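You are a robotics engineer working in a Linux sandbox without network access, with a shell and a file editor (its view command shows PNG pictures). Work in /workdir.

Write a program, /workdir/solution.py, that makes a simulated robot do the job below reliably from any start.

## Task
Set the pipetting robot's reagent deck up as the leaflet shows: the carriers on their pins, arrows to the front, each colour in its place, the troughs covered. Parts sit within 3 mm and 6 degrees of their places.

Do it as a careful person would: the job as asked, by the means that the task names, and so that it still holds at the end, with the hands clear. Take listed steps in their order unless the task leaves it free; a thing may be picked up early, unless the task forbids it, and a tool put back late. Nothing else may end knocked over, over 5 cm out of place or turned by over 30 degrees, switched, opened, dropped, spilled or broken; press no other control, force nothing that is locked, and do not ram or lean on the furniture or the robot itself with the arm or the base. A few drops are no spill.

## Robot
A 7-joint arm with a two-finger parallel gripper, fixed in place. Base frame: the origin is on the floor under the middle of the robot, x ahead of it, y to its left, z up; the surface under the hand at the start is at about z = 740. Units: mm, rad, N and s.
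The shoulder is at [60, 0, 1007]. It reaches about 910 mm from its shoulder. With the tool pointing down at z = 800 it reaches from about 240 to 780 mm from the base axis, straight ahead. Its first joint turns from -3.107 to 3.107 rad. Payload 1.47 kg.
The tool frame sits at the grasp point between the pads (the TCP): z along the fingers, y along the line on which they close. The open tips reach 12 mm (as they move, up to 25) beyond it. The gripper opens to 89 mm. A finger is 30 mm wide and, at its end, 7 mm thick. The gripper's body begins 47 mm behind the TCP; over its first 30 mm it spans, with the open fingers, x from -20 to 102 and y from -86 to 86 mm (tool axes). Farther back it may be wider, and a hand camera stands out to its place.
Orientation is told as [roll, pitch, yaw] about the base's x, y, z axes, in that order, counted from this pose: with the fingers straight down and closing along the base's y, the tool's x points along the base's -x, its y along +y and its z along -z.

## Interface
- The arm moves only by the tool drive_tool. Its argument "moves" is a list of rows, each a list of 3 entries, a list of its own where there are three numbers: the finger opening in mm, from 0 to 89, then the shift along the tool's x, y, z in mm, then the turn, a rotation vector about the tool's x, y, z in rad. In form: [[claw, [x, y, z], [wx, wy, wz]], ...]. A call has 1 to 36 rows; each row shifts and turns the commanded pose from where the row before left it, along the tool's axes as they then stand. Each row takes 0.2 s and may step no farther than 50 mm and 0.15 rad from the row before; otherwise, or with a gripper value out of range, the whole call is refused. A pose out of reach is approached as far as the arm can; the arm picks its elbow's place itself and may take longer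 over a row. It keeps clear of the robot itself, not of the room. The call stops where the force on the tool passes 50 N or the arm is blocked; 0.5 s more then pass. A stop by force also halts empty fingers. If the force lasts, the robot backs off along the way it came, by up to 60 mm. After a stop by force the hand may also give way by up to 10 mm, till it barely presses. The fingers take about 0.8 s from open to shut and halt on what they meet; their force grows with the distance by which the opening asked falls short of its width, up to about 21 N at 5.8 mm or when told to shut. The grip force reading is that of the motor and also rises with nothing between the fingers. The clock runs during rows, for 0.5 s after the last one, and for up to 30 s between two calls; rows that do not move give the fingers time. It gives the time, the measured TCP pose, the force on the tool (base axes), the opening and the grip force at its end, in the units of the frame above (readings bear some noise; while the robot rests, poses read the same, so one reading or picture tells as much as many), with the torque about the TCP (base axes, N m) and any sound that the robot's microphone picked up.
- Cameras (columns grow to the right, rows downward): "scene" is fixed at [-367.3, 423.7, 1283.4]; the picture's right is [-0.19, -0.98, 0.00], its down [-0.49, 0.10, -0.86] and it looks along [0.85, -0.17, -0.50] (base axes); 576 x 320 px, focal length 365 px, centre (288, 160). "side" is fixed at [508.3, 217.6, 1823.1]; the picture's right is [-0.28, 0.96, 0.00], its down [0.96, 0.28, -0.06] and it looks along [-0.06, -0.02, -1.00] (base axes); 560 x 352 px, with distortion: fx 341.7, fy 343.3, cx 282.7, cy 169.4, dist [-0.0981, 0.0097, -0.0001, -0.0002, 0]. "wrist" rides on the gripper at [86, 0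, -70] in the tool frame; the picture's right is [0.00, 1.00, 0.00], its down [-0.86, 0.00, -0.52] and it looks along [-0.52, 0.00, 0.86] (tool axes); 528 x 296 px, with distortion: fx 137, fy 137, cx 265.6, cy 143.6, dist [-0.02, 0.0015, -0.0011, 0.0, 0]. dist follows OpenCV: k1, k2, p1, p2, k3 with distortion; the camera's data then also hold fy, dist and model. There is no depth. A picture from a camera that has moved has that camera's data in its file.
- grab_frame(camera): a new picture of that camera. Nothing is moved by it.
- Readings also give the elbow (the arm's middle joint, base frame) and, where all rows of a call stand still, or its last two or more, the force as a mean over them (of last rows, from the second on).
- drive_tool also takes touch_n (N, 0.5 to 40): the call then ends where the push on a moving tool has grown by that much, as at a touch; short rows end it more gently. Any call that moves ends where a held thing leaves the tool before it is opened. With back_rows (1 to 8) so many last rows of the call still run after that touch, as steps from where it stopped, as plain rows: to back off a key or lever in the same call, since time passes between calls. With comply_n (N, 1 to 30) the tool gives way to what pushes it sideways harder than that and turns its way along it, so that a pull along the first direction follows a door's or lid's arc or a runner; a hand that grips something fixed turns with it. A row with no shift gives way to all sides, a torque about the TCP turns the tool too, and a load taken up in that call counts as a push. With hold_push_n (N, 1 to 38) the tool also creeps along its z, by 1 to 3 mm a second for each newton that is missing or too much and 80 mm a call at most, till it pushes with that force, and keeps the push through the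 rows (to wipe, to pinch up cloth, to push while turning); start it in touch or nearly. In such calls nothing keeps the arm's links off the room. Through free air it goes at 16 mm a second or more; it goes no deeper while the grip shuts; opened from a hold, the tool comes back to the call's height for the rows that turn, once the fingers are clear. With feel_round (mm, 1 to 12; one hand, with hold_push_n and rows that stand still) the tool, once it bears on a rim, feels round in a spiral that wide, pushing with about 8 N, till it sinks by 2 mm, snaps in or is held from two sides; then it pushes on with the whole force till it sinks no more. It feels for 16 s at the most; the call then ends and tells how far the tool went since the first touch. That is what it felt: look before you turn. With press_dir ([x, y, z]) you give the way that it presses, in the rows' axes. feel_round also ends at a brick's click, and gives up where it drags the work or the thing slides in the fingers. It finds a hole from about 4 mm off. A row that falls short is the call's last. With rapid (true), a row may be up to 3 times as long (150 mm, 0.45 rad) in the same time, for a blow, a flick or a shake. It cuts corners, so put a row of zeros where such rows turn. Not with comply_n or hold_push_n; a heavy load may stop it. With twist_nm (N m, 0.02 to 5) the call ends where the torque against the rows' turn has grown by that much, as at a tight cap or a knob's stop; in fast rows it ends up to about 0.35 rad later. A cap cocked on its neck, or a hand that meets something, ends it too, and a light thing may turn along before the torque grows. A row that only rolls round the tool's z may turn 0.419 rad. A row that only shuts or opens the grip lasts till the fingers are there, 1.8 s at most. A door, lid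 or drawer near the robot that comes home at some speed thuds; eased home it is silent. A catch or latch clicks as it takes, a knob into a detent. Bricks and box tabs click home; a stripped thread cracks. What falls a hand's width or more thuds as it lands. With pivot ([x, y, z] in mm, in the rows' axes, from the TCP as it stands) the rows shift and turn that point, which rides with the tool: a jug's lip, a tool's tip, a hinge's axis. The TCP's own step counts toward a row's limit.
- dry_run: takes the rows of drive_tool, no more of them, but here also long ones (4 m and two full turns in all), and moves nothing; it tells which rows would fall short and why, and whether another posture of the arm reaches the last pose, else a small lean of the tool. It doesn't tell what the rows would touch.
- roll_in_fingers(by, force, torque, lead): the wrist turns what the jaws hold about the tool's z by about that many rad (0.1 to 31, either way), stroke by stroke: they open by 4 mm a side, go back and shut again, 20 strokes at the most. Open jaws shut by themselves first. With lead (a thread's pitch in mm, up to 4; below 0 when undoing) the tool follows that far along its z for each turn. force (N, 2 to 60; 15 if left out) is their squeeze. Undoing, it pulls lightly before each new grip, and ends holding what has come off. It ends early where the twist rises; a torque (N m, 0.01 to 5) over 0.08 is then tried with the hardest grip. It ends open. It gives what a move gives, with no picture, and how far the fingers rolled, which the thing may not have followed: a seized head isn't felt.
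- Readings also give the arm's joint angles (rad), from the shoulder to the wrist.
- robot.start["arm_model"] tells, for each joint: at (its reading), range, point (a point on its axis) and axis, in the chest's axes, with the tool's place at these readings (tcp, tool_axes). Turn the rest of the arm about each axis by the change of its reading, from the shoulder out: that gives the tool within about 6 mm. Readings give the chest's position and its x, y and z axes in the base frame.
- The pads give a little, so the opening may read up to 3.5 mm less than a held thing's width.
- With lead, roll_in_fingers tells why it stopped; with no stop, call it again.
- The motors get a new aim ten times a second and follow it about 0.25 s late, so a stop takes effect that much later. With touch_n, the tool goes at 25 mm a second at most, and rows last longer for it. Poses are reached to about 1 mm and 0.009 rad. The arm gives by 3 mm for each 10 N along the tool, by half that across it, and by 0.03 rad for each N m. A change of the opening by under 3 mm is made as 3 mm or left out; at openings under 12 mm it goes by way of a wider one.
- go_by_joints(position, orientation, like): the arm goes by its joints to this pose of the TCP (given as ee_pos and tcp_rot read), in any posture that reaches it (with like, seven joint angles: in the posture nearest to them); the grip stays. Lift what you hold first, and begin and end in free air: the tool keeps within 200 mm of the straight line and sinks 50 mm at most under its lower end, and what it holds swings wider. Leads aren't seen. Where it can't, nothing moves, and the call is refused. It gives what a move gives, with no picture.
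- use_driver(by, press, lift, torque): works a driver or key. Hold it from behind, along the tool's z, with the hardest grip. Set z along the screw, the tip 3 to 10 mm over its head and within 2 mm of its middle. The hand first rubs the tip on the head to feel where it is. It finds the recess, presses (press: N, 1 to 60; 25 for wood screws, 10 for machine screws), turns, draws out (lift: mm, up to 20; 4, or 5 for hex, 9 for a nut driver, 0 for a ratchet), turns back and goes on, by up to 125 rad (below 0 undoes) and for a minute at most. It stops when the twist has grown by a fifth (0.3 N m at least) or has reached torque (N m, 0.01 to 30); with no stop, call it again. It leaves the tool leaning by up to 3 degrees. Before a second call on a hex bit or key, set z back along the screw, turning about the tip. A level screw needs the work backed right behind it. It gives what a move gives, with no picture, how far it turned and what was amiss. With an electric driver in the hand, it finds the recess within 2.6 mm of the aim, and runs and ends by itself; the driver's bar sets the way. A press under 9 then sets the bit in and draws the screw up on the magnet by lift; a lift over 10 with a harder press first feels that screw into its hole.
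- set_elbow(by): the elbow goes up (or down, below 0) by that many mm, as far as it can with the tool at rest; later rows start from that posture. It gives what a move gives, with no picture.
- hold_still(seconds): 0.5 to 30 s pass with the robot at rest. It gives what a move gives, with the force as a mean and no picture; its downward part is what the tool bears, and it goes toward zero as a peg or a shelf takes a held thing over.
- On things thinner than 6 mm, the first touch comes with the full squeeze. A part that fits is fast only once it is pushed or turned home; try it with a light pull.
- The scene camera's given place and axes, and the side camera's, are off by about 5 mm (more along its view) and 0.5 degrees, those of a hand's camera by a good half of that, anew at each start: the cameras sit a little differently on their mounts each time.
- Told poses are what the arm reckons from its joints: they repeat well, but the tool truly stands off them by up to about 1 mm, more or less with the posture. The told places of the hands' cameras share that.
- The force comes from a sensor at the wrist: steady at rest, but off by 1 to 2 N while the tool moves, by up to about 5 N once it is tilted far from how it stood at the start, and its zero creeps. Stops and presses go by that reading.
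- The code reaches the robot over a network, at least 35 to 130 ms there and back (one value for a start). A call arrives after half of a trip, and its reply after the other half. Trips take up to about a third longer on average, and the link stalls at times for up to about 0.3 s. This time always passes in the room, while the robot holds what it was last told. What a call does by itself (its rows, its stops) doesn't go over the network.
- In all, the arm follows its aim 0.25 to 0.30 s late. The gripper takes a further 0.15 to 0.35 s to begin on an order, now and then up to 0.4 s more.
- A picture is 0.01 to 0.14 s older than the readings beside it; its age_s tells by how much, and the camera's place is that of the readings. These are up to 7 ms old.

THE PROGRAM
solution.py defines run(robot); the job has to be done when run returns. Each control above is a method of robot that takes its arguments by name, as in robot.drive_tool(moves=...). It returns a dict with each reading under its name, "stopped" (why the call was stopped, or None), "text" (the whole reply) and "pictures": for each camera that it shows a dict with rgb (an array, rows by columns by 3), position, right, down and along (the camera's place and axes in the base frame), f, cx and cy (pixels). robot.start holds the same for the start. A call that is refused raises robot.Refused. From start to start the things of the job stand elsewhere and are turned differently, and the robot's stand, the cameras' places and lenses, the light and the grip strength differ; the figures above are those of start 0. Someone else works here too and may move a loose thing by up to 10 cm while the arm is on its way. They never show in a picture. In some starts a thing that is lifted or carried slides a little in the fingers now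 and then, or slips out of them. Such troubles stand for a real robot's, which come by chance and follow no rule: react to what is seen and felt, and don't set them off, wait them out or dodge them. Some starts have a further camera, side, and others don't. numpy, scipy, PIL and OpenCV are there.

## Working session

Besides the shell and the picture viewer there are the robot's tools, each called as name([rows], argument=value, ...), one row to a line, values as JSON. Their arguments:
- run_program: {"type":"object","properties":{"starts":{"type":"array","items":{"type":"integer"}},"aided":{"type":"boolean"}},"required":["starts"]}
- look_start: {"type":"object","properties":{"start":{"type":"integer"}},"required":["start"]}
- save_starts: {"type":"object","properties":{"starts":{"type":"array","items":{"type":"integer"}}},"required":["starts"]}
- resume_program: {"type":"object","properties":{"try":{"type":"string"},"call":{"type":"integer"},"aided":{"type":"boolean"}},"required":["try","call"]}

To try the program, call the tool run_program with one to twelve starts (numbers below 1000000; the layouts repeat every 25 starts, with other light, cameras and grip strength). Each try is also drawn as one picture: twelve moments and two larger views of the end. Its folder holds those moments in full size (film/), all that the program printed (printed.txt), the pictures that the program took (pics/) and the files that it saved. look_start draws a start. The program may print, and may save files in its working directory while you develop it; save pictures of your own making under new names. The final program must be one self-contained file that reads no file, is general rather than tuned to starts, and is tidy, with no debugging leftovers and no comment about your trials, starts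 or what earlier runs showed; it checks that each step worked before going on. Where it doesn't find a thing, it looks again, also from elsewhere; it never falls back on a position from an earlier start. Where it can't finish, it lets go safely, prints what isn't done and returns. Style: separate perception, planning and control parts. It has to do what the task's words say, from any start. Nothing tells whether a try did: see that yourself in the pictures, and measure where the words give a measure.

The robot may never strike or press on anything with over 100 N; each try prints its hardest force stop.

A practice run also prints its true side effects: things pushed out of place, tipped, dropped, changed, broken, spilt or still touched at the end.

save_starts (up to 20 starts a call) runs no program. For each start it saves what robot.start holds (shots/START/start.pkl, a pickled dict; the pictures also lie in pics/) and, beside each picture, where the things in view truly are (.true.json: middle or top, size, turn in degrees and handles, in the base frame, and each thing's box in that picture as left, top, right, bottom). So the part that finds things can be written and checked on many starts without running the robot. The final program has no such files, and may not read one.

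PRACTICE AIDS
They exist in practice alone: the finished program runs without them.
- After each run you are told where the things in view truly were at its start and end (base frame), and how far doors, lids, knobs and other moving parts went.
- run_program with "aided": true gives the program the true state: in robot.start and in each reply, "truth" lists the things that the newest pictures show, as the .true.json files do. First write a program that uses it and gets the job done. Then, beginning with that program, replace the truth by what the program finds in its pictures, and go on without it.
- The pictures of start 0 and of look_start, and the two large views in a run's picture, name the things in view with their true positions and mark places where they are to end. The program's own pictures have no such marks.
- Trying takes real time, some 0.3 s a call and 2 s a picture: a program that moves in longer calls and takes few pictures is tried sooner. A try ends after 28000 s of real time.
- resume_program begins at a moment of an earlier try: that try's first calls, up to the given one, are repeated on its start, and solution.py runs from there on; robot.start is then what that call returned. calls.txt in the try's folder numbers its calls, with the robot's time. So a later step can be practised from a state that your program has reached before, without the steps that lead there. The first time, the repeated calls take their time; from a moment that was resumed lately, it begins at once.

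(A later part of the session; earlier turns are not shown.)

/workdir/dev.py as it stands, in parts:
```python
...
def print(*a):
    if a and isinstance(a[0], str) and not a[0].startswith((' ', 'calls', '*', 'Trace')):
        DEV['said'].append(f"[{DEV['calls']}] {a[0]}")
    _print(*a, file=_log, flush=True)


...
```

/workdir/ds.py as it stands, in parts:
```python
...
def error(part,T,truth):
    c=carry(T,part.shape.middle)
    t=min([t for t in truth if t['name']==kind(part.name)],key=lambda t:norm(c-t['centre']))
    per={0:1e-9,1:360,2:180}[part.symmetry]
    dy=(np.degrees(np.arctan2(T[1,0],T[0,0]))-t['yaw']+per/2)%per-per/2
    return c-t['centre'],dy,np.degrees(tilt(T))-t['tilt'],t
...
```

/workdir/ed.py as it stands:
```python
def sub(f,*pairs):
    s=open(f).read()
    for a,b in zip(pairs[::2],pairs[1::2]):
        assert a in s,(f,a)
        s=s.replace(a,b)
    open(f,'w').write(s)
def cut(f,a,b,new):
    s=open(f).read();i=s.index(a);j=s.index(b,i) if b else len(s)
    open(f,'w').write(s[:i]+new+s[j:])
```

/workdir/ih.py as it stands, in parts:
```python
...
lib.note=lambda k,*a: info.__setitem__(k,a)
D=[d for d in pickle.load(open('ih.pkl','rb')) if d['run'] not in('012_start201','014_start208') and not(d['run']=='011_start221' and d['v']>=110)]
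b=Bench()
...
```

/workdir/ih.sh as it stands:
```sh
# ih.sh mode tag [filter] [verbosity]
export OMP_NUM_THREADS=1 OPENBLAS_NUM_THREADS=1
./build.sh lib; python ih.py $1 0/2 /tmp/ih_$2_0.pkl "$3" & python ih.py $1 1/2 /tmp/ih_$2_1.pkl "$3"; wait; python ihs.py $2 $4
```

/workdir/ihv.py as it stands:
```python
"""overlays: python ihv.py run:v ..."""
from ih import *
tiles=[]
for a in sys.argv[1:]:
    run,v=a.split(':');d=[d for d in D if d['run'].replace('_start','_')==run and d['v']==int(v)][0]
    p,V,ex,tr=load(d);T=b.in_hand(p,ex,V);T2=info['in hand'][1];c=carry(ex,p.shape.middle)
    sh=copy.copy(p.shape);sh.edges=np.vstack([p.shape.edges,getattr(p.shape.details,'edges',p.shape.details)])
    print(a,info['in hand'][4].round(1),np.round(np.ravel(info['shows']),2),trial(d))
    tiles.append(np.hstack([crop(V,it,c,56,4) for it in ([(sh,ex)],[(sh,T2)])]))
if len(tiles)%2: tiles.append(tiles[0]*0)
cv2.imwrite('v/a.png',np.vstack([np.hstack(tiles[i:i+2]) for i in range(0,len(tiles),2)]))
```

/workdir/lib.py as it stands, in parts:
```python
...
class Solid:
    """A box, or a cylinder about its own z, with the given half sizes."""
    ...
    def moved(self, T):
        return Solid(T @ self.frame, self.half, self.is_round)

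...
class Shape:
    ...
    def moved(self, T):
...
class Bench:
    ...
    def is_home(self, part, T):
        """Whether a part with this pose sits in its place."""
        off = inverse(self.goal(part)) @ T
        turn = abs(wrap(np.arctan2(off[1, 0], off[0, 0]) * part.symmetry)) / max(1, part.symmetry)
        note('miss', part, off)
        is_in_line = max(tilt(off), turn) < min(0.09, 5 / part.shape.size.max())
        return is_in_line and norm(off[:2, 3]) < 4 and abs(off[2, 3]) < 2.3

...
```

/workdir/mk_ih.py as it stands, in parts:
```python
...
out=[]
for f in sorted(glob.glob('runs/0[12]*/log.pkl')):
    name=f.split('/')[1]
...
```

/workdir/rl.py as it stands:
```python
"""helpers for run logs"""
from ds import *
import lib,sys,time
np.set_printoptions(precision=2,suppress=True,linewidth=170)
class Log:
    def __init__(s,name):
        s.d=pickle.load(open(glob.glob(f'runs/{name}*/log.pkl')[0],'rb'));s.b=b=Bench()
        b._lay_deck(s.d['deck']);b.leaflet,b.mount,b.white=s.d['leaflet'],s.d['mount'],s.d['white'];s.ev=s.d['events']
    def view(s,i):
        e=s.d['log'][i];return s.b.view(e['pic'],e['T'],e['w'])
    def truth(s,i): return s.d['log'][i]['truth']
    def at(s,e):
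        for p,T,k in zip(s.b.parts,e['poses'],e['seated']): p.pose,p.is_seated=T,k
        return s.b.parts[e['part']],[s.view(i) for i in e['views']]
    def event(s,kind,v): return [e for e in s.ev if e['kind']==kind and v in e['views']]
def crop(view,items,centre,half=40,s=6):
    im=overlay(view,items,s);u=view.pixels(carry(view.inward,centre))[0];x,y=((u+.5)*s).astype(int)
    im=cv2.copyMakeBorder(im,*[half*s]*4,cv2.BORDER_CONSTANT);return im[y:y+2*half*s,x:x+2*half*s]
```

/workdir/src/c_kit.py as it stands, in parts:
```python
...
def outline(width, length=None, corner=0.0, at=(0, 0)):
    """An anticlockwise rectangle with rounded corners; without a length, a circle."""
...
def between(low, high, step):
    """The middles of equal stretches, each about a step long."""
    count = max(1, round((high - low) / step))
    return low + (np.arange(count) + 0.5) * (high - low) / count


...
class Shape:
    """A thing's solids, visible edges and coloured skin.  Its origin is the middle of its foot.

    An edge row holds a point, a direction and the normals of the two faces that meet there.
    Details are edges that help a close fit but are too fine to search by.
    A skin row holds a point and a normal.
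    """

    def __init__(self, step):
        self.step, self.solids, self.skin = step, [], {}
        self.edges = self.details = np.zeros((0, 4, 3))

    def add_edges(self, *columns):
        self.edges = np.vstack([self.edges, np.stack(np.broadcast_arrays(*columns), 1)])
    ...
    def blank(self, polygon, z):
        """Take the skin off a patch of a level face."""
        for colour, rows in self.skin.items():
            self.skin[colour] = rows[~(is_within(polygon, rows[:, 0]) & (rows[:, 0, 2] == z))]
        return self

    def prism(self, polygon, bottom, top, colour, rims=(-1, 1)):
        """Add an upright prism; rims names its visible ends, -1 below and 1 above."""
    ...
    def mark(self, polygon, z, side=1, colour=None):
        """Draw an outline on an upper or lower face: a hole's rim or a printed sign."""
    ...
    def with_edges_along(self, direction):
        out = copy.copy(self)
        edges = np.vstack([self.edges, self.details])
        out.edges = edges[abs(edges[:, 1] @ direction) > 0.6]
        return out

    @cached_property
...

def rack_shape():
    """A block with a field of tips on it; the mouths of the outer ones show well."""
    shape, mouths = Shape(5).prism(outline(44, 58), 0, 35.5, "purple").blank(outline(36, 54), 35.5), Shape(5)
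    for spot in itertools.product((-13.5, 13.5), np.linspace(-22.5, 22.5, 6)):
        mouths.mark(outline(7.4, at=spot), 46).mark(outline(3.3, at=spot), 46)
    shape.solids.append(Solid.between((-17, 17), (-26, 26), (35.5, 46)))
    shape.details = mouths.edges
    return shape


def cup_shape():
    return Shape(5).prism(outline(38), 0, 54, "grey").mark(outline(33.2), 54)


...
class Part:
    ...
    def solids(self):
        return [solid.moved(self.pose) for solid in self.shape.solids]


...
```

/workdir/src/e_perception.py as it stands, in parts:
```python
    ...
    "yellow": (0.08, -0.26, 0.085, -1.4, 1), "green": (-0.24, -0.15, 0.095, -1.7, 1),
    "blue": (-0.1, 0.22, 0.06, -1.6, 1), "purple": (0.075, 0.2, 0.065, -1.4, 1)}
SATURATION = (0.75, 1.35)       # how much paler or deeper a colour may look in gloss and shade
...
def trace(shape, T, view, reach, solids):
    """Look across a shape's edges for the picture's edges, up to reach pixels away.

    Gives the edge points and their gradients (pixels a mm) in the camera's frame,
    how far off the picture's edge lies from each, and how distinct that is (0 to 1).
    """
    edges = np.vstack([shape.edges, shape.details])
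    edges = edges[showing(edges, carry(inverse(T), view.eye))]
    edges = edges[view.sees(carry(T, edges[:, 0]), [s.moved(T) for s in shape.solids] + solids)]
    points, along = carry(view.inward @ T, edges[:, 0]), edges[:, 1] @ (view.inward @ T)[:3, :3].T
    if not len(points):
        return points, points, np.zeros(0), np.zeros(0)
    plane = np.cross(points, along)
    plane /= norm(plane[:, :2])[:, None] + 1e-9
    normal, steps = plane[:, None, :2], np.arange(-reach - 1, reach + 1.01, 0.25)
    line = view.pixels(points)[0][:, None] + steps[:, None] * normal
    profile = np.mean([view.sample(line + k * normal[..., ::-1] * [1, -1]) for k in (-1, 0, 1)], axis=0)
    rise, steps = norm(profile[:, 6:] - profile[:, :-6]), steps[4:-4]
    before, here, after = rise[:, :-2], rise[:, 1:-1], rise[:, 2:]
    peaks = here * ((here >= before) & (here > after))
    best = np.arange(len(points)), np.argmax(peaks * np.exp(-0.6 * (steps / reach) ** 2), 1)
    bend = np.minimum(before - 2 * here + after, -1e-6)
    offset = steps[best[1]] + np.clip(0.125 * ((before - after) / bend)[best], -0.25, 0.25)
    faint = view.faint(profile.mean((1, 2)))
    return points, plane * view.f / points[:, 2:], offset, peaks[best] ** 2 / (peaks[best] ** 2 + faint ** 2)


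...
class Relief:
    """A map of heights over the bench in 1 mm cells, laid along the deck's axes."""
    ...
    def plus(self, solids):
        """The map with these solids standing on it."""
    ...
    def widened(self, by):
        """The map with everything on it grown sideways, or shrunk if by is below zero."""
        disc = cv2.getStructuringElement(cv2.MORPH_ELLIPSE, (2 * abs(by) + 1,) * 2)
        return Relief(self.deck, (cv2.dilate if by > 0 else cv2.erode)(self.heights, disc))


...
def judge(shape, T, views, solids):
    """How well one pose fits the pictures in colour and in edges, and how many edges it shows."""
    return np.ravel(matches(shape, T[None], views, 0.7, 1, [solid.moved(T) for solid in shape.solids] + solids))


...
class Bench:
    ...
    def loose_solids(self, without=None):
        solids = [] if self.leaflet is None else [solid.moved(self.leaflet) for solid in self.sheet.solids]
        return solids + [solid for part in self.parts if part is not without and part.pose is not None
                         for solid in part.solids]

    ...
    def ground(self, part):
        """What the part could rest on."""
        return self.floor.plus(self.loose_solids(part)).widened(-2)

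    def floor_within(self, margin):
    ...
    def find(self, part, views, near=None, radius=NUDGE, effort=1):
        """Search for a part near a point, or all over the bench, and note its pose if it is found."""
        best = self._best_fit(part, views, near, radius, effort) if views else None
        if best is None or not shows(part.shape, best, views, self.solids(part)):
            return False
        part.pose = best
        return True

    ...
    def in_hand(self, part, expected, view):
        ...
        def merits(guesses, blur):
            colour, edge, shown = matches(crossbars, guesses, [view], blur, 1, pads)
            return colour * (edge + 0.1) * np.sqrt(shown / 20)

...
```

View /workdir/v/a.png

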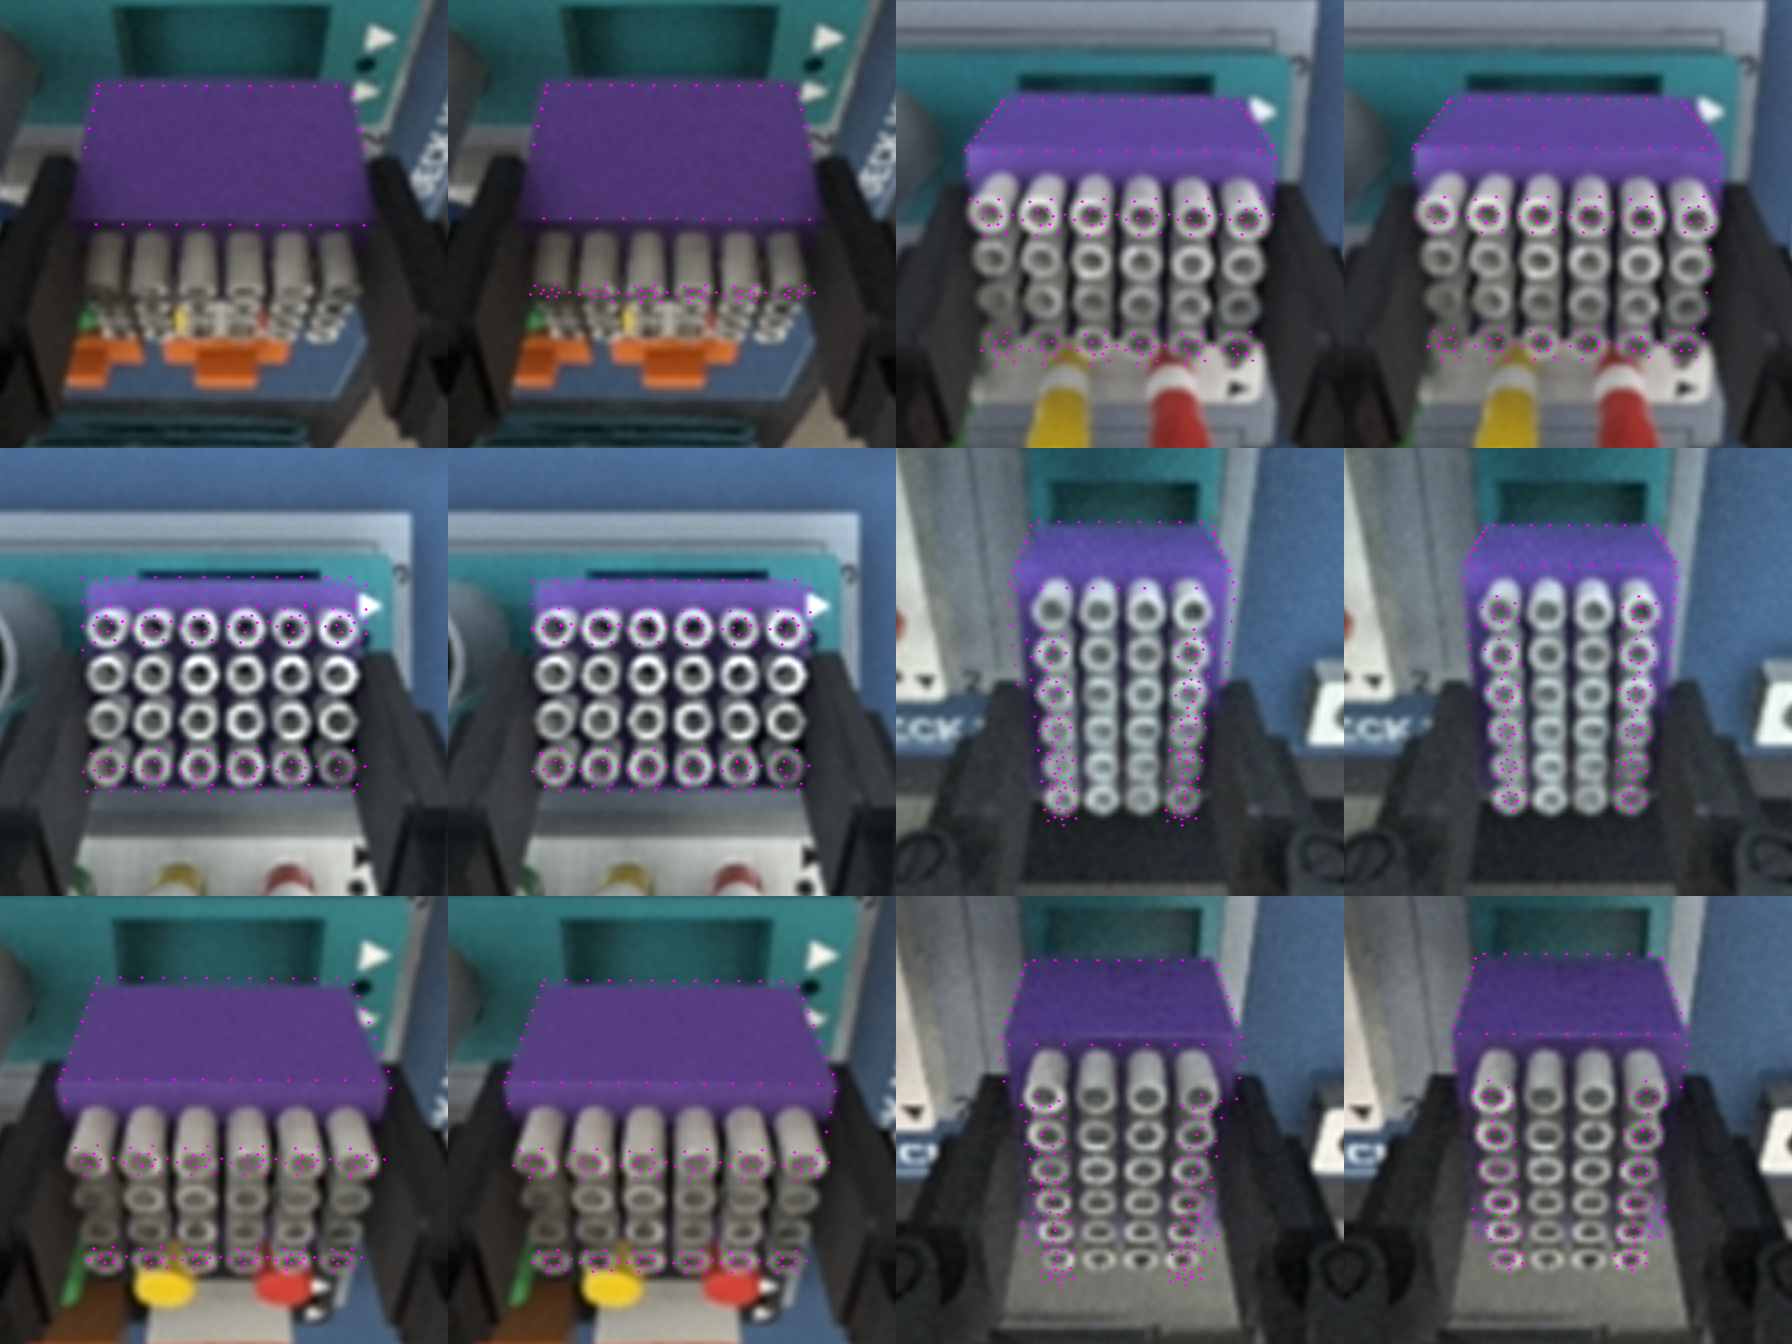

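```bash
cd /workdir; cp -r src src_021; cat ed.py; python - <<'E'
from ed import *
sub('src/e_perception.py','return colour * (edge + 0.1) * np.sqrt(shown / 20)','return colour * (edge + 0.1) * np.sqrt(np.minimum(shown / 20, 1.2))')
E
./ih.sh real r1 "" bad; ./ih.sh synth s1 ""
```

```text
def sub(f,*pairs):
    s=open(f).read()
    for a,b in zip(pairs[::2],pairs[1::2]):
        assert a in s,(f,a)
        s=s.replace(a,b)
    open(f,'w').write(s)
def cut(f,a,b,new):
    s=open(f).read();i=s.index(a);j=s.index(b,i) if b else len(s)
    open(f,'w').write(s[:i]+new+s[j:])
BAD 013_start226 42 trough carrier           w 40 lean 0.52 true [-1.   0.   0.3] -179 slide None err [ 1.  -0.  -0.3] -179 NONE
BAD 014_start204 95 blue vial                w 18 lean 0.52 true [ 1.4 -0.1  2.9] -9 slide None err [-1.4  0.2 -3. ] -9 
BAD 014_start207 40 white trough             w 58 lean 0.26 true [-0.1 -0.2 -1.3] 0 slide None err [1.  0.2 1.2] 3 
BAD 014_start207 54 lid of the white trough  w 28 lean 0.26 true [-2.5  0.3 -0.8] -1 slide None err [ 2.5 -0.3  0.8] -1 NONE
BAD 015_start212 101 used tip cup             w 38 lean 0.26 true [-1.6 -0.3  0.2] -1 slide None err [ 2.4  0.1 -1.4] -1 
BAD 016_start222 72 lid of the brown trough  w 12 lean 0.0 true [ 0.7  0.2 -1.2] -1 slide None err [-0.8 -0.4  3. ] -1 
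BAD 016_start222 114 tip rack                 w 58 lean 0.26 true [ 2.2 -0.9  1.1] -3 slide None err [-2.2  0.9 -1.1] -3 NONE
BAD 021_start222 105 tip rack                 w 58 lean 0.06 true [ 4.   0.1 -4.3] -21 slide None err [-4.  -0.1  4.7] -21 
BAD 021_start222 195 tip rack                 w 58 lean 0.27 true [-5.5  0.4  9.8] -2 slide None err [ 5.5 -0.4 -9.8] -2 NONE
BAD 012_start217 116 tip rack                 w 58 lean 0.52 true [-4.4  0.7  3.6] 0 slide None err [ 2.7 -0.9 -2.1] 0 
BAD 014_start204 94 blue vial                w 18 lean 0.52 true [ 2.8 -0.3  4.2] -15 slide None err [-2.8  0.3 -4.2] -15 
BAD 015_start212 20 tip carrier              w 56 lean 0.0 true [-2.5 -0.6  1. ] 0 slide None err [ 2.1  0.1 -1.2] 0 
BAD 016_start219 134 tip rack                 w 58 lean 0.26 true [0.7 0.9 0.9] -4 slide None err [-1.1 -1.5  0.2] -4 
BAD 016_start222 65 lid of the white trough  w 12 lean 0.26 true [-0.5  0.6  0.5] -4 slide None err [-0.1 -0.5 -0.8] -4 
BAD 021_start216 111 used tip cup             w 38 lean 0.52 true [1.3 0.9 1.9] -1 slide None err [-5.  -0.6  3.9] -1 
BAD 021_start222 104 tip rack                 w 58 lean 0.26 true [3.1 0.  3.3] -9 slide None err [-3.1 -0.  -3.3] -9 NONE
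BAD 021_start222 194 tip rack                 w 58 lean 0.26 true [-3.   0.5 13.7] -8 slide None err [  3.   -0.5 -13.7] -8 NONE
BAD 021_start222 196 tip rack                 w 58 lean 0.26 true [-5.8  0.5 10.7] -2 slide None err [  5.8  -0.5 -10.7] -2 NONE
BAD 021_start301 34 trough carrier           w 41 lean 0.79 true [-0.4  0.3  6.1] -1 slide None err [-17.2  -0.1   9.7] 2 
carrier  n104 bad 3 none 1 med [0.5 0.3 0.3 0.2] rms [ 1.8  0.5  1.1 17.5]
trough   n65 bad 1 none 0 med [0.4 0.3 0.8 0.2] rms [0.6 0.5 1.  0.5]
lid      n65 bad 3 none 1 med [0.5 0.3 1.  0.7] rms [0.7 0.5 1.3 0.9]
vial     n132 bad 2 none 0 med [0.4 0.3 0.7 0.5] rms [0.7 0.5 1.  1.6]
rack     n37 bad 8 none 5 med [0.7 0.4 0.6 0.3] rms [1.8 0.6 3.5 4. ]
cup      n32 bad 2 none 0 med [0.4 0.3 0.5 0.2] rms [1.2 0.4 1.  0.5]
carrier  n97 bad 3 none 0 med [0.5 0.3 0.3 0.3] rms [0.9 0.5 1.5 1. ]
trough   n63 bad 6 none 0 med [0.5 0.3 0.5 0.6] rms [0.7 0.5 1.1 1.7]
lid      n62 bad 21 none 0 med [0.6 0.3 1.1 1.3] rms [0.9 0.5 1.4 3.7]
vial     n130 bad 9 none 0 med [0.4 0.3 0.6 0.7] rms [0.7 0.5 0.9 1.6]
rack     n26 bad 2 none 1 med [0.4 0.4 0.4 0.5] rms [0.7 0.5 1.9 1.6]
cup      n31 bad 2 none 0 med [0.4 0.3 0.5 0.5] rms [0.9 0.5 0.8 1.4]
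```

```bash
cd /workdir; python - <<'E'
from ed import *
cut('src/c_kit.py','def rack_shape','def cup_shape','''def rack_shape():
    """A block with a field of tips on it; the outer ones show well."""
    shape = Shape(5).prism(outline(44, 58), 0, 35.5, "purple").blank(outline(36, 54), 35.5)
    shape.solids.append(Solid.between((-17, 17), (-26, 26), (35.5, 46)))
    shape.details = Shape(5)
    for spot in itertools.product((-13.5, 13.5), np.linspace(-22.5, 22.5, 6)):
        shape.details.prism(outline(7.4, at=spot), 37, 46, "tips", rims=(1,)).mark(outline(3.3, at=spot), 46)
    return shape


''')
sub('src/c_kit.py','''        self.edges = self.details = np.zeros((0, 4, 3))
''','''        self.edges, self.details = np.zeros((0, 4, 3)), None
''','''    Details are edges that help a close fit but are too fine to search by.
''','''    Its details are a further shape that helps a close fit but is too fine to search by.
''','''        out = copy.copy(self)
        edges = np.vstack([self.edges, self.details])
        out.edges = edges[abs(edges[:, 1] @ direction) > 0.6]
        return out
''','''        out = copy.copy(self.in_detail)
        out.edges = out.edges[abs(out.edges[:, 1] @ direction) > 0.6]
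        return out

    @cached_property
    def in_detail(self):
        out = copy.copy(self)
        if self.details is not None:
            out.edges, out.skin = np.vstack([self.edges, self.details.edges]), self.skin | self.details.skin
        return out
''')
sub('src/e_perception.py','''    edges = np.vstack([shape.edges, shape.details])
''','''    edges = shape.in_detail.edges
''','''"purple": (0.075, 0.2, 0.065, -1.4, 1)}''','''"purple": (0.075, 0.2, 0.065, -1.4, 1),
    "tips": (0.01, -0.01, 0.06, -1.5, 2)}''')
E
sed -i "s/sh.edges=np.vstack.*$/sh=p.shape.in_detail/" ihv.py
./ih.sh real r2 rack all; ./ih.sh synth s2 rack bad; export OMP_NUM_THREADS=1;python ihv.py 016_222:114 021_222:104 021_222:105 021_222:194 016_219:134 012_217:116
```

```text
    013_start223 103 tip rack                 w 44 lean 0.01 true [-0.6 -0.1  4.1] -8 slide None err [-0.3  0.4  1.1] 0 
    014_start211 103 tip rack                 w 44 lean 0.01 true [ 0.4 -0.9  4.2] -6 slide None err [-0.8  0.9  0.5] 0 
    016_start222 114 tip rack                 w 58 lean 0.26 true [ 2.2 -0.9  1.1] -3 slide None err [-1.5  0.7 -0.7] -3 
BAD 021_start222 105 tip rack                 w 58 lean 0.06 true [ 4.   0.1 -4.3] -21 slide None err [-4.  -0.1  4.7] -21 
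BAD 021_start222 195 tip rack                 w 58 lean 0.27 true [-5.5  0.4  9.8] -2 slide None err [ 5.5 -0.4 -9.8] -2 NONE
BAD 012_start217 116 tip rack                 w 58 lean 0.52 true [-4.4  0.7  3.6] 0 slide None err [ 2.5 -0.9 -2. ] 0 
    016_start215 108 tip rack                 w 44 lean 0.0 true [0.8 0.8 4.2] 0 slide None err [-1.  -0.8 -0.5] 0 
BAD 016_start219 134 tip rack                 w 58 lean 0.26 true [0.7 0.9 0.9] -4 slide None err [-1.1 -1.5  0.2] -4 
    021_start222 104 tip rack                 w 58 lean 0.26 true [3.1 0.  3.3] -9 slide None err [-1.5 -0.3 -0.9] -3 
BAD 021_start222 194 tip rack                 w 58 lean 0.26 true [-3.   0.5 13.7] -8 slide None err [  3.   -0.5 -13.7] -8 NONE
BAD 021_start222 196 tip rack                 w 58 lean 0.26 true [-5.8  0.5 10.7] -2 slide None err [  5.8  -0.5 -10.7] -2 NONE
rack     n37 bad 6 none 4 med [0.6 0.4 0.6 0.3] rms [1.7 0.6 3.5 3.8]
BAD 021_start317 137 tip rack                 w 58 lean 0.52 true [ 0.9  0.6 -1.5] 0 slide (4.9, 0.06) err [-1.6 -0.4  0.7] 4 
BAD 014_start207 103 tip rack                 w 44 lean 0.26 true [ 0.1 -0.1 -0.8] -1 slide (9.5, -0.16) err [-1.6  0.1 -7.8] 8 NONE
BAD 014_start251 118 tip rack                 w 44 lean 0.0 true [-0.7  0.  -1.8] 0 slide (10.8, 0.1) err [ 0.2 -0.  -9. ] 6 NONE
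rack     n26 bad 3 none 2 med [0.6 0.4 0.6 0.5] rms [0.8 0.5 2.4 2.2]
016_222:114 [1.1 1.1 1.8 1.5 1.3 1.4 1.4] [ 0.92  0.19 71.  ] {'run': '016_start222', 'v': 114, 'part': 'tip rack', 'real': np.True_, 'true': array([ 2.2, -0.9,  1.1]), 't0': -3, 'err': array([-1.5 ,  0.68, -0.68]), 'dt': np.float64(-2.831765593561534), 'none': False, 'slide': None, 'w': 58, 'lean': 0.26}
021_222:104 [0.8 1.8 1.6 1.6 0.8 1.5 0.5] [ 0.92  0.22 71.  ] {'run': '021_start222', 'v': 104, 'part': 'tip rack', 'real': np.True_, 'true': array([3.1, 0. , 3.3]), 't0': -9, 'err': array([-1.47, -0.28, -0.93]), 'dt': np.float64(-2.9119973411957716), 'none': False, 'slide': None, 'w': 58, 'lean': 0.26}
021_222:105 [1.  1.  1.  0.7 1.1 0.9 1. ] [  0.67   0.22 119.  ] {'run': '021_start222', 'v': 105, 'part': 'tip rack', 'real': np.True_, 'true': array([ 4. ,  0.1, -4.3]), 't0': -21, 'err': array([-3.99, -0.13,  4.73]), 'dt': np.float64(-20.755287298499834), 'none': False, 'slide': None, 'w': 58, 'lean': 0.06}
021_222:194 [0.5 0.6 0.5 0.6 0.5 0.3 0.4] [ 0.83  0.05 96.  ] {'run': '021_start222', 'v': 194, 'part': 'tip rack', 'real': np.True_, 'true': array([-3. ,  0.5, 13.7]), 't0': -8, 'err': array([  3.04,  -0.45, -13.72]), 'dt': np.float64(-7.782311114375691), 'none': True, 'slide': None, 'w': 58, 'lean': 0.26}
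016_219:134 [1.9 1.9 1.8 2.1 1.8 1.4 1.7] [  0.85   0.28 120.  ] {'run': '016_start219', 'v': 134, 'part': 'tip rack', 'real': np.True_, 'true': array([0.7, 0.9, 0.9]), 't0': -4, 'err': array([-1.09, -1.46,  0.18]), 'dt': np.float64(-3.9210172636398197), 'none': False, 'slide': None, 'w': 58, 'lean': 0.26}
012_217:116 [2.4 2.4 1.9 1.7 2.6 2.3 2.7] [  0.56   0.38 119.  ] {'run': '012_start217', 'v': 116, 'part': 'tip rack', 'real': np.True_, 'true': array([-4.4,  0.7,  3.6]), 't0': 0, 'err': array([ 2.54, -0.92, -1.98]), 'dt': np.float64(0.1664473272278062), 'none': False, 'slide': None, 'w': 58, 'lean': 0.52}
```

View /workdir/v/a.png

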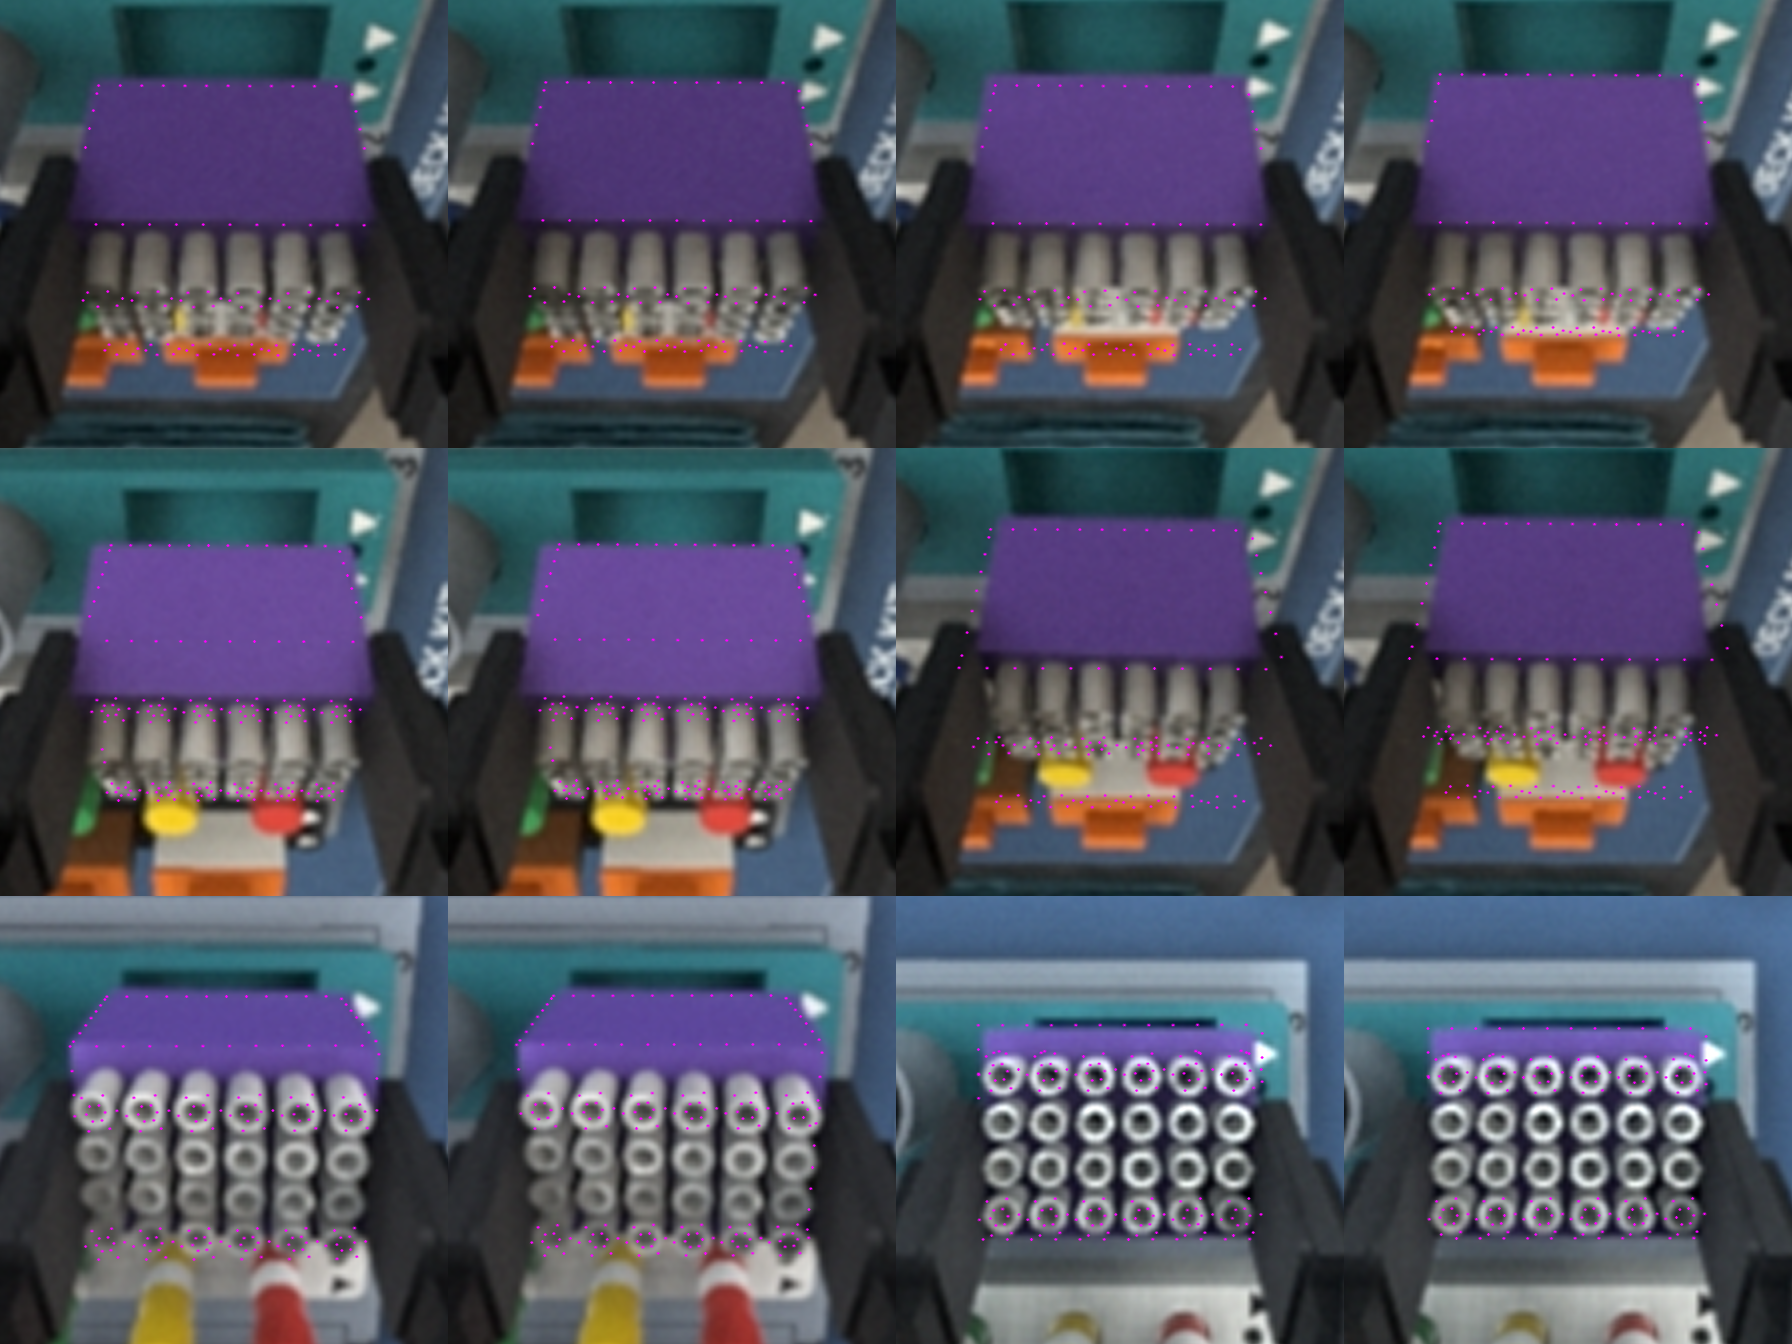

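```bash
cd /workdir; export OMP_NUM_THREADS=1 OPENBLAS_NUM_THREADS=1; cat > q25.py <<'E'
from rl import *
L=Log('021_start222')
for e in L.ev:
    if e['kind']=='find' and L.b.parts[e['part']].name=='tip rack' and len(e['views'])==2 and 106<=e['views'][0]<=190:
        p,V=L.at(e);ok=L.b.find(p,V,p.middle);d,dy,dt,t=error(p,p.pose,L.truth(e['views'][0]))
        print(e['views'],ok,d.round(1),round(dy),round(dt),t['tilt'],judge(p.shape,p.pose,V,L.b.solids(p)).round(2))
E
./build.sh lib; python q25.py
python - <<'E'
from ed import *
sub('src/e_perception.py','''        """What the part could rest on."""
        return self.floor.plus(self.loose_solids(part)).widened(-2)
''','''        """What the part could rest on.  The pocket that is meant for it is hollow."""
        ground = self.floor.plus(self.loose_solids(part))
        if part.bearer is not None and part.bearer.is_seated:
            goal = self.goal(part)
            ground.heights[Relief(self.deck).plus([part.shape.solids[0].moved(goal)]).heights > goal[2, 3]] = goal[2, 3]
        return ground.widened(-2)
''')
E
./build.sh lib; echo; python q25.py
```

```text
[106, 107] True [0.2 8.7 6.6] 0 -28 28 [0.8  0.28 1.82]
[109, 110] True [0.3 9.8 8.8] 1 -28 28 [0.74 0.28 1.81]
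[123, 124] True [-0.2 -1.9  6.7] 1 -17 28 [0.84 0.27 2.08]
[126, 127] True [-0.4 -2.1  7.5] 1 -15 28 [0.85 0.28 2.03]
[138, 139] False [ 0.5 -3.   9.8] 0 -19 28 [0.83 0.21 1.65]
[152, 153] True [-0.2 -2.6  8.1] 0 -18 28 [0.85 0.29 2.19]
[155, 156] False [-0.3 -2.5  8.1] 0 -18 28 [0.8  0.21 1.52]
[169, 170] True [ 0.1 -1.3 13.7] 0 -9 28 [0.82 0.3  2.33]
[173, 174] True [ 2.6 -3.1 13.8] -1 -4 27 [0.78 0.34 2.33]
[176, 177] False [ 1.9 -2.8 11.2] 0 -8 27 [0.77 0.23 1.57]
[190, 191] True [ 1.5 -5.6  9.7] -3 -20 27 [0.74 0.31 1.94]

[106, 107] True [-0.3  2.8  0.7] 2 -4 28 [0.91 0.38 2.76]
[109, 110] True [0.3 1.6 0. ] 0 -1 28 [0.9  0.44 3.09]
[123, 124] True [ 0.2  0.9 -0.1] 0 0 28 [0.9  0.47 3.46]
[126, 127] True [ 0.1  1.5 -0.6] 0 -1 28 [0.93 0.48 3.6 ]
[138, 139] True [-0.   1.4  0.9] 3 2 28 [0.89 0.44 3.08]
[152, 153] True [-0.9 -2.1  6.7] -2 -16 28 [0.79 0.33 2.23]
[155, 156] True [-1.5 -0.8  5. ] 1 -9 28 [0.85 0.31 2.37]
[169, 170] True [ 0.   1.1 -0.4] 0 0 28 [0.92 0.48 3.63]
[173, 174] True [ 0.1  0.7 -0.4] 0 0 27 [0.93 0.52 3.9 ]
[176, 177] True [0.4 1.1 1.3] 0 -1 27 [0.92 0.48 3.59]
[190, 191] True [-1.  -0.8  6.1] -11 3 27 [0.79 0.29 2.16]
```

```bash
cd /workdir; export OMP_NUM_THREADS=1 OPENBLAS_NUM_THREADS=1; cat > q26.py <<'E'
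"""replay two-view finds of a part; compare with what the run got"""
from rl import *
runs=[f.split('/')[1] for f in sorted(glob.glob('runs/0[12]*/log.pkl')) if f[5:8] in('014','015','016','021') and 'start208' not in f and '021_start222' not in f]
k=int(sys.argv[2]);A=[];B=[]
for name in runs[k::2]:
  L=Log(name)
  for e in L.ev:
    if e['kind']=='find' and sys.argv[1] in L.b.parts[e['part']].name and len(e['views'])in(2,3) and e['T'] is not None:
        p,V=L.at(e);tr=L.truth(e['views'][0])
        if p.pose is None: continue
        try: a=error(p,e['T'],tr)
        except ValueError: continue
        ok=L.b.find(p,V,p.middle);b=error(p,p.pose,tr);home=L.b.is_home(p,p.pose) if p.can_be_seated else None
        A.append([*a[0],a[1],a[2]]);B.append([*b[0],b[1],b[2]])
        if not ok or abs(b[0]).max()>2 or abs(b[1])>3 or abs(b[2])>3: print(name,e['views'],ok,home,np.round(A[-1],1),np.round(B[-1],1))
print(len(A),'old',np.sqrt((np.array(A)**2).mean(0)),'new',np.sqrt((np.array(B)**2).mean(0)))
E
python q26.py rack 0 & python q26.py rack 1; wait
```

```text
015_start212 [104, 105] True False [ 2.1  0.6  3.2  0.2 -0.4] [ 2.2  0.5  2.9  0.1 -0. ]
015_start212 [108, 109] True False [1.4 0.2 2.1 0.6 0. ] [1.4 0.2 2.1 0.6 0. ]
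31 old [0.82 0.75 0.87 0.33 0.08] new [0.82 0.75 0.84 0.33 0.05]
014_start211 [99, 100] True False [ 0.8 -2.2  3.5 -3.2  6.4] [-0.3 -1.9  0.8 -2.6  5.4]
016_start219 [130, 131] True False [-0.  -0.4  0.8 -0.7  4.3] [ 0.5 -0.4  3.5 -1.4  5.5]
33 old [0.54 0.71 1.   0.65 1.34] new [0.53 0.65 1.   0.59 1.34]
```

```bash
cd /workdir; export OMP_NUM_THREADS=1; python ihv.py 021_301:34 021_216:111 014_204:94 015_212:101 016_222:72 014_207:54 | cut -c1-330
```

```text
021_301:34 [1.1 1.7 1.1 1.9 1.3 1.6 0.9] [ 0.74  0.36 42.  ] {'run': '021_start301', 'v': 34, 'part': 'trough carrier', 'real': np.True_, 'true': array([-0.4,  0.3,  6.1]), 't0': -1, 'err': array([-17.17,  -0.13,   9.67]), 'dt': np.float64(1.6380273154159735), 'none': False, 'slide': None, 'w': 41, 'lean': 0.79}
021_216:111 [1.3 1.3 1.4 1.2 1.3 1.1 0.9] [ 0.55  0.39 26.  ] {'run': '021_start216', 'v': 111, 'part': 'used tip cup', 'real': np.False_, 'true': array([1.3, 0.9, 1.9]), 't0': -1, 'err': array([-5.04, -0.58,  3.95]), 'dt': np.float64(-0.9273884068439392), 'none': False, 'slide': None, 'w': 38, 'lean': 0.52}
014_204:94 [2.2 2.2 1.9 2.  2.  1.1 2.1] [ 0.8   0.28 17.  ] {'run': '014_start204', 'v': 94, 'part': 'blue vial', 'real': np.True_, 'true': array([ 2.8, -0.3,  4.2]), 't0': -15, 'err': array([-2.79,  0.33, -4.23]), 'dt': np.float64(-14.717208805595618), 'none': False, 'slide': None, 'w': 18, 'lean': 0.52}
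015_212:101 [4.5 4.5 4.6 4.1 4.7 3.  4.5] [ 0.83  0.55 32.  ] {'run': '015_start212', 'v': 101, 'part': 'used tip cup', 'real': np.False_, 'true': array([-1.6, -0.3,  0.2]), 't0': -1, 'err': array([ 2.42,  0.13, -1.42]), 'dt': np.float64(-0.8958330840313904), 'none': False, 'slide': None, 'w': 38, 'lean': 0.26}
016_222:72 [3.6 3.6 3.4 4.1 3.3 3.6 3.2] [ 0.84  0.45 27.  ] {'run': '016_start222', 'v': 72, 'part': 'lid of the brown trough', 'real': np.False_, 'true': array([ 0.7,  0.2, -1.2]), 't0': -1, 'err': array([-0.8 , -0.35,  3.03]), 'dt': np.float64(-0.7569305301099635), 'none': False, 'slide': None, 'w': 12, 'lean': 0.0}
014_207:54 [0.9 0.9 0.7 0.7 1.  0.4 0.4] [ 0.25  0.53 34.  ] {'run': '014_start207', 'v': 54, 'part': 'lid of the white trough', 'real': np.False_, 'true': array([-2.5,  0.3, -0.8]), 't0': -1, 'err': array([ 2.46, -0.27,  0.79]), 'dt': np.float64(-0.6478089629503176), 'none': True, 'slide': None, 'w': 28, 'lean': 0.26}
```

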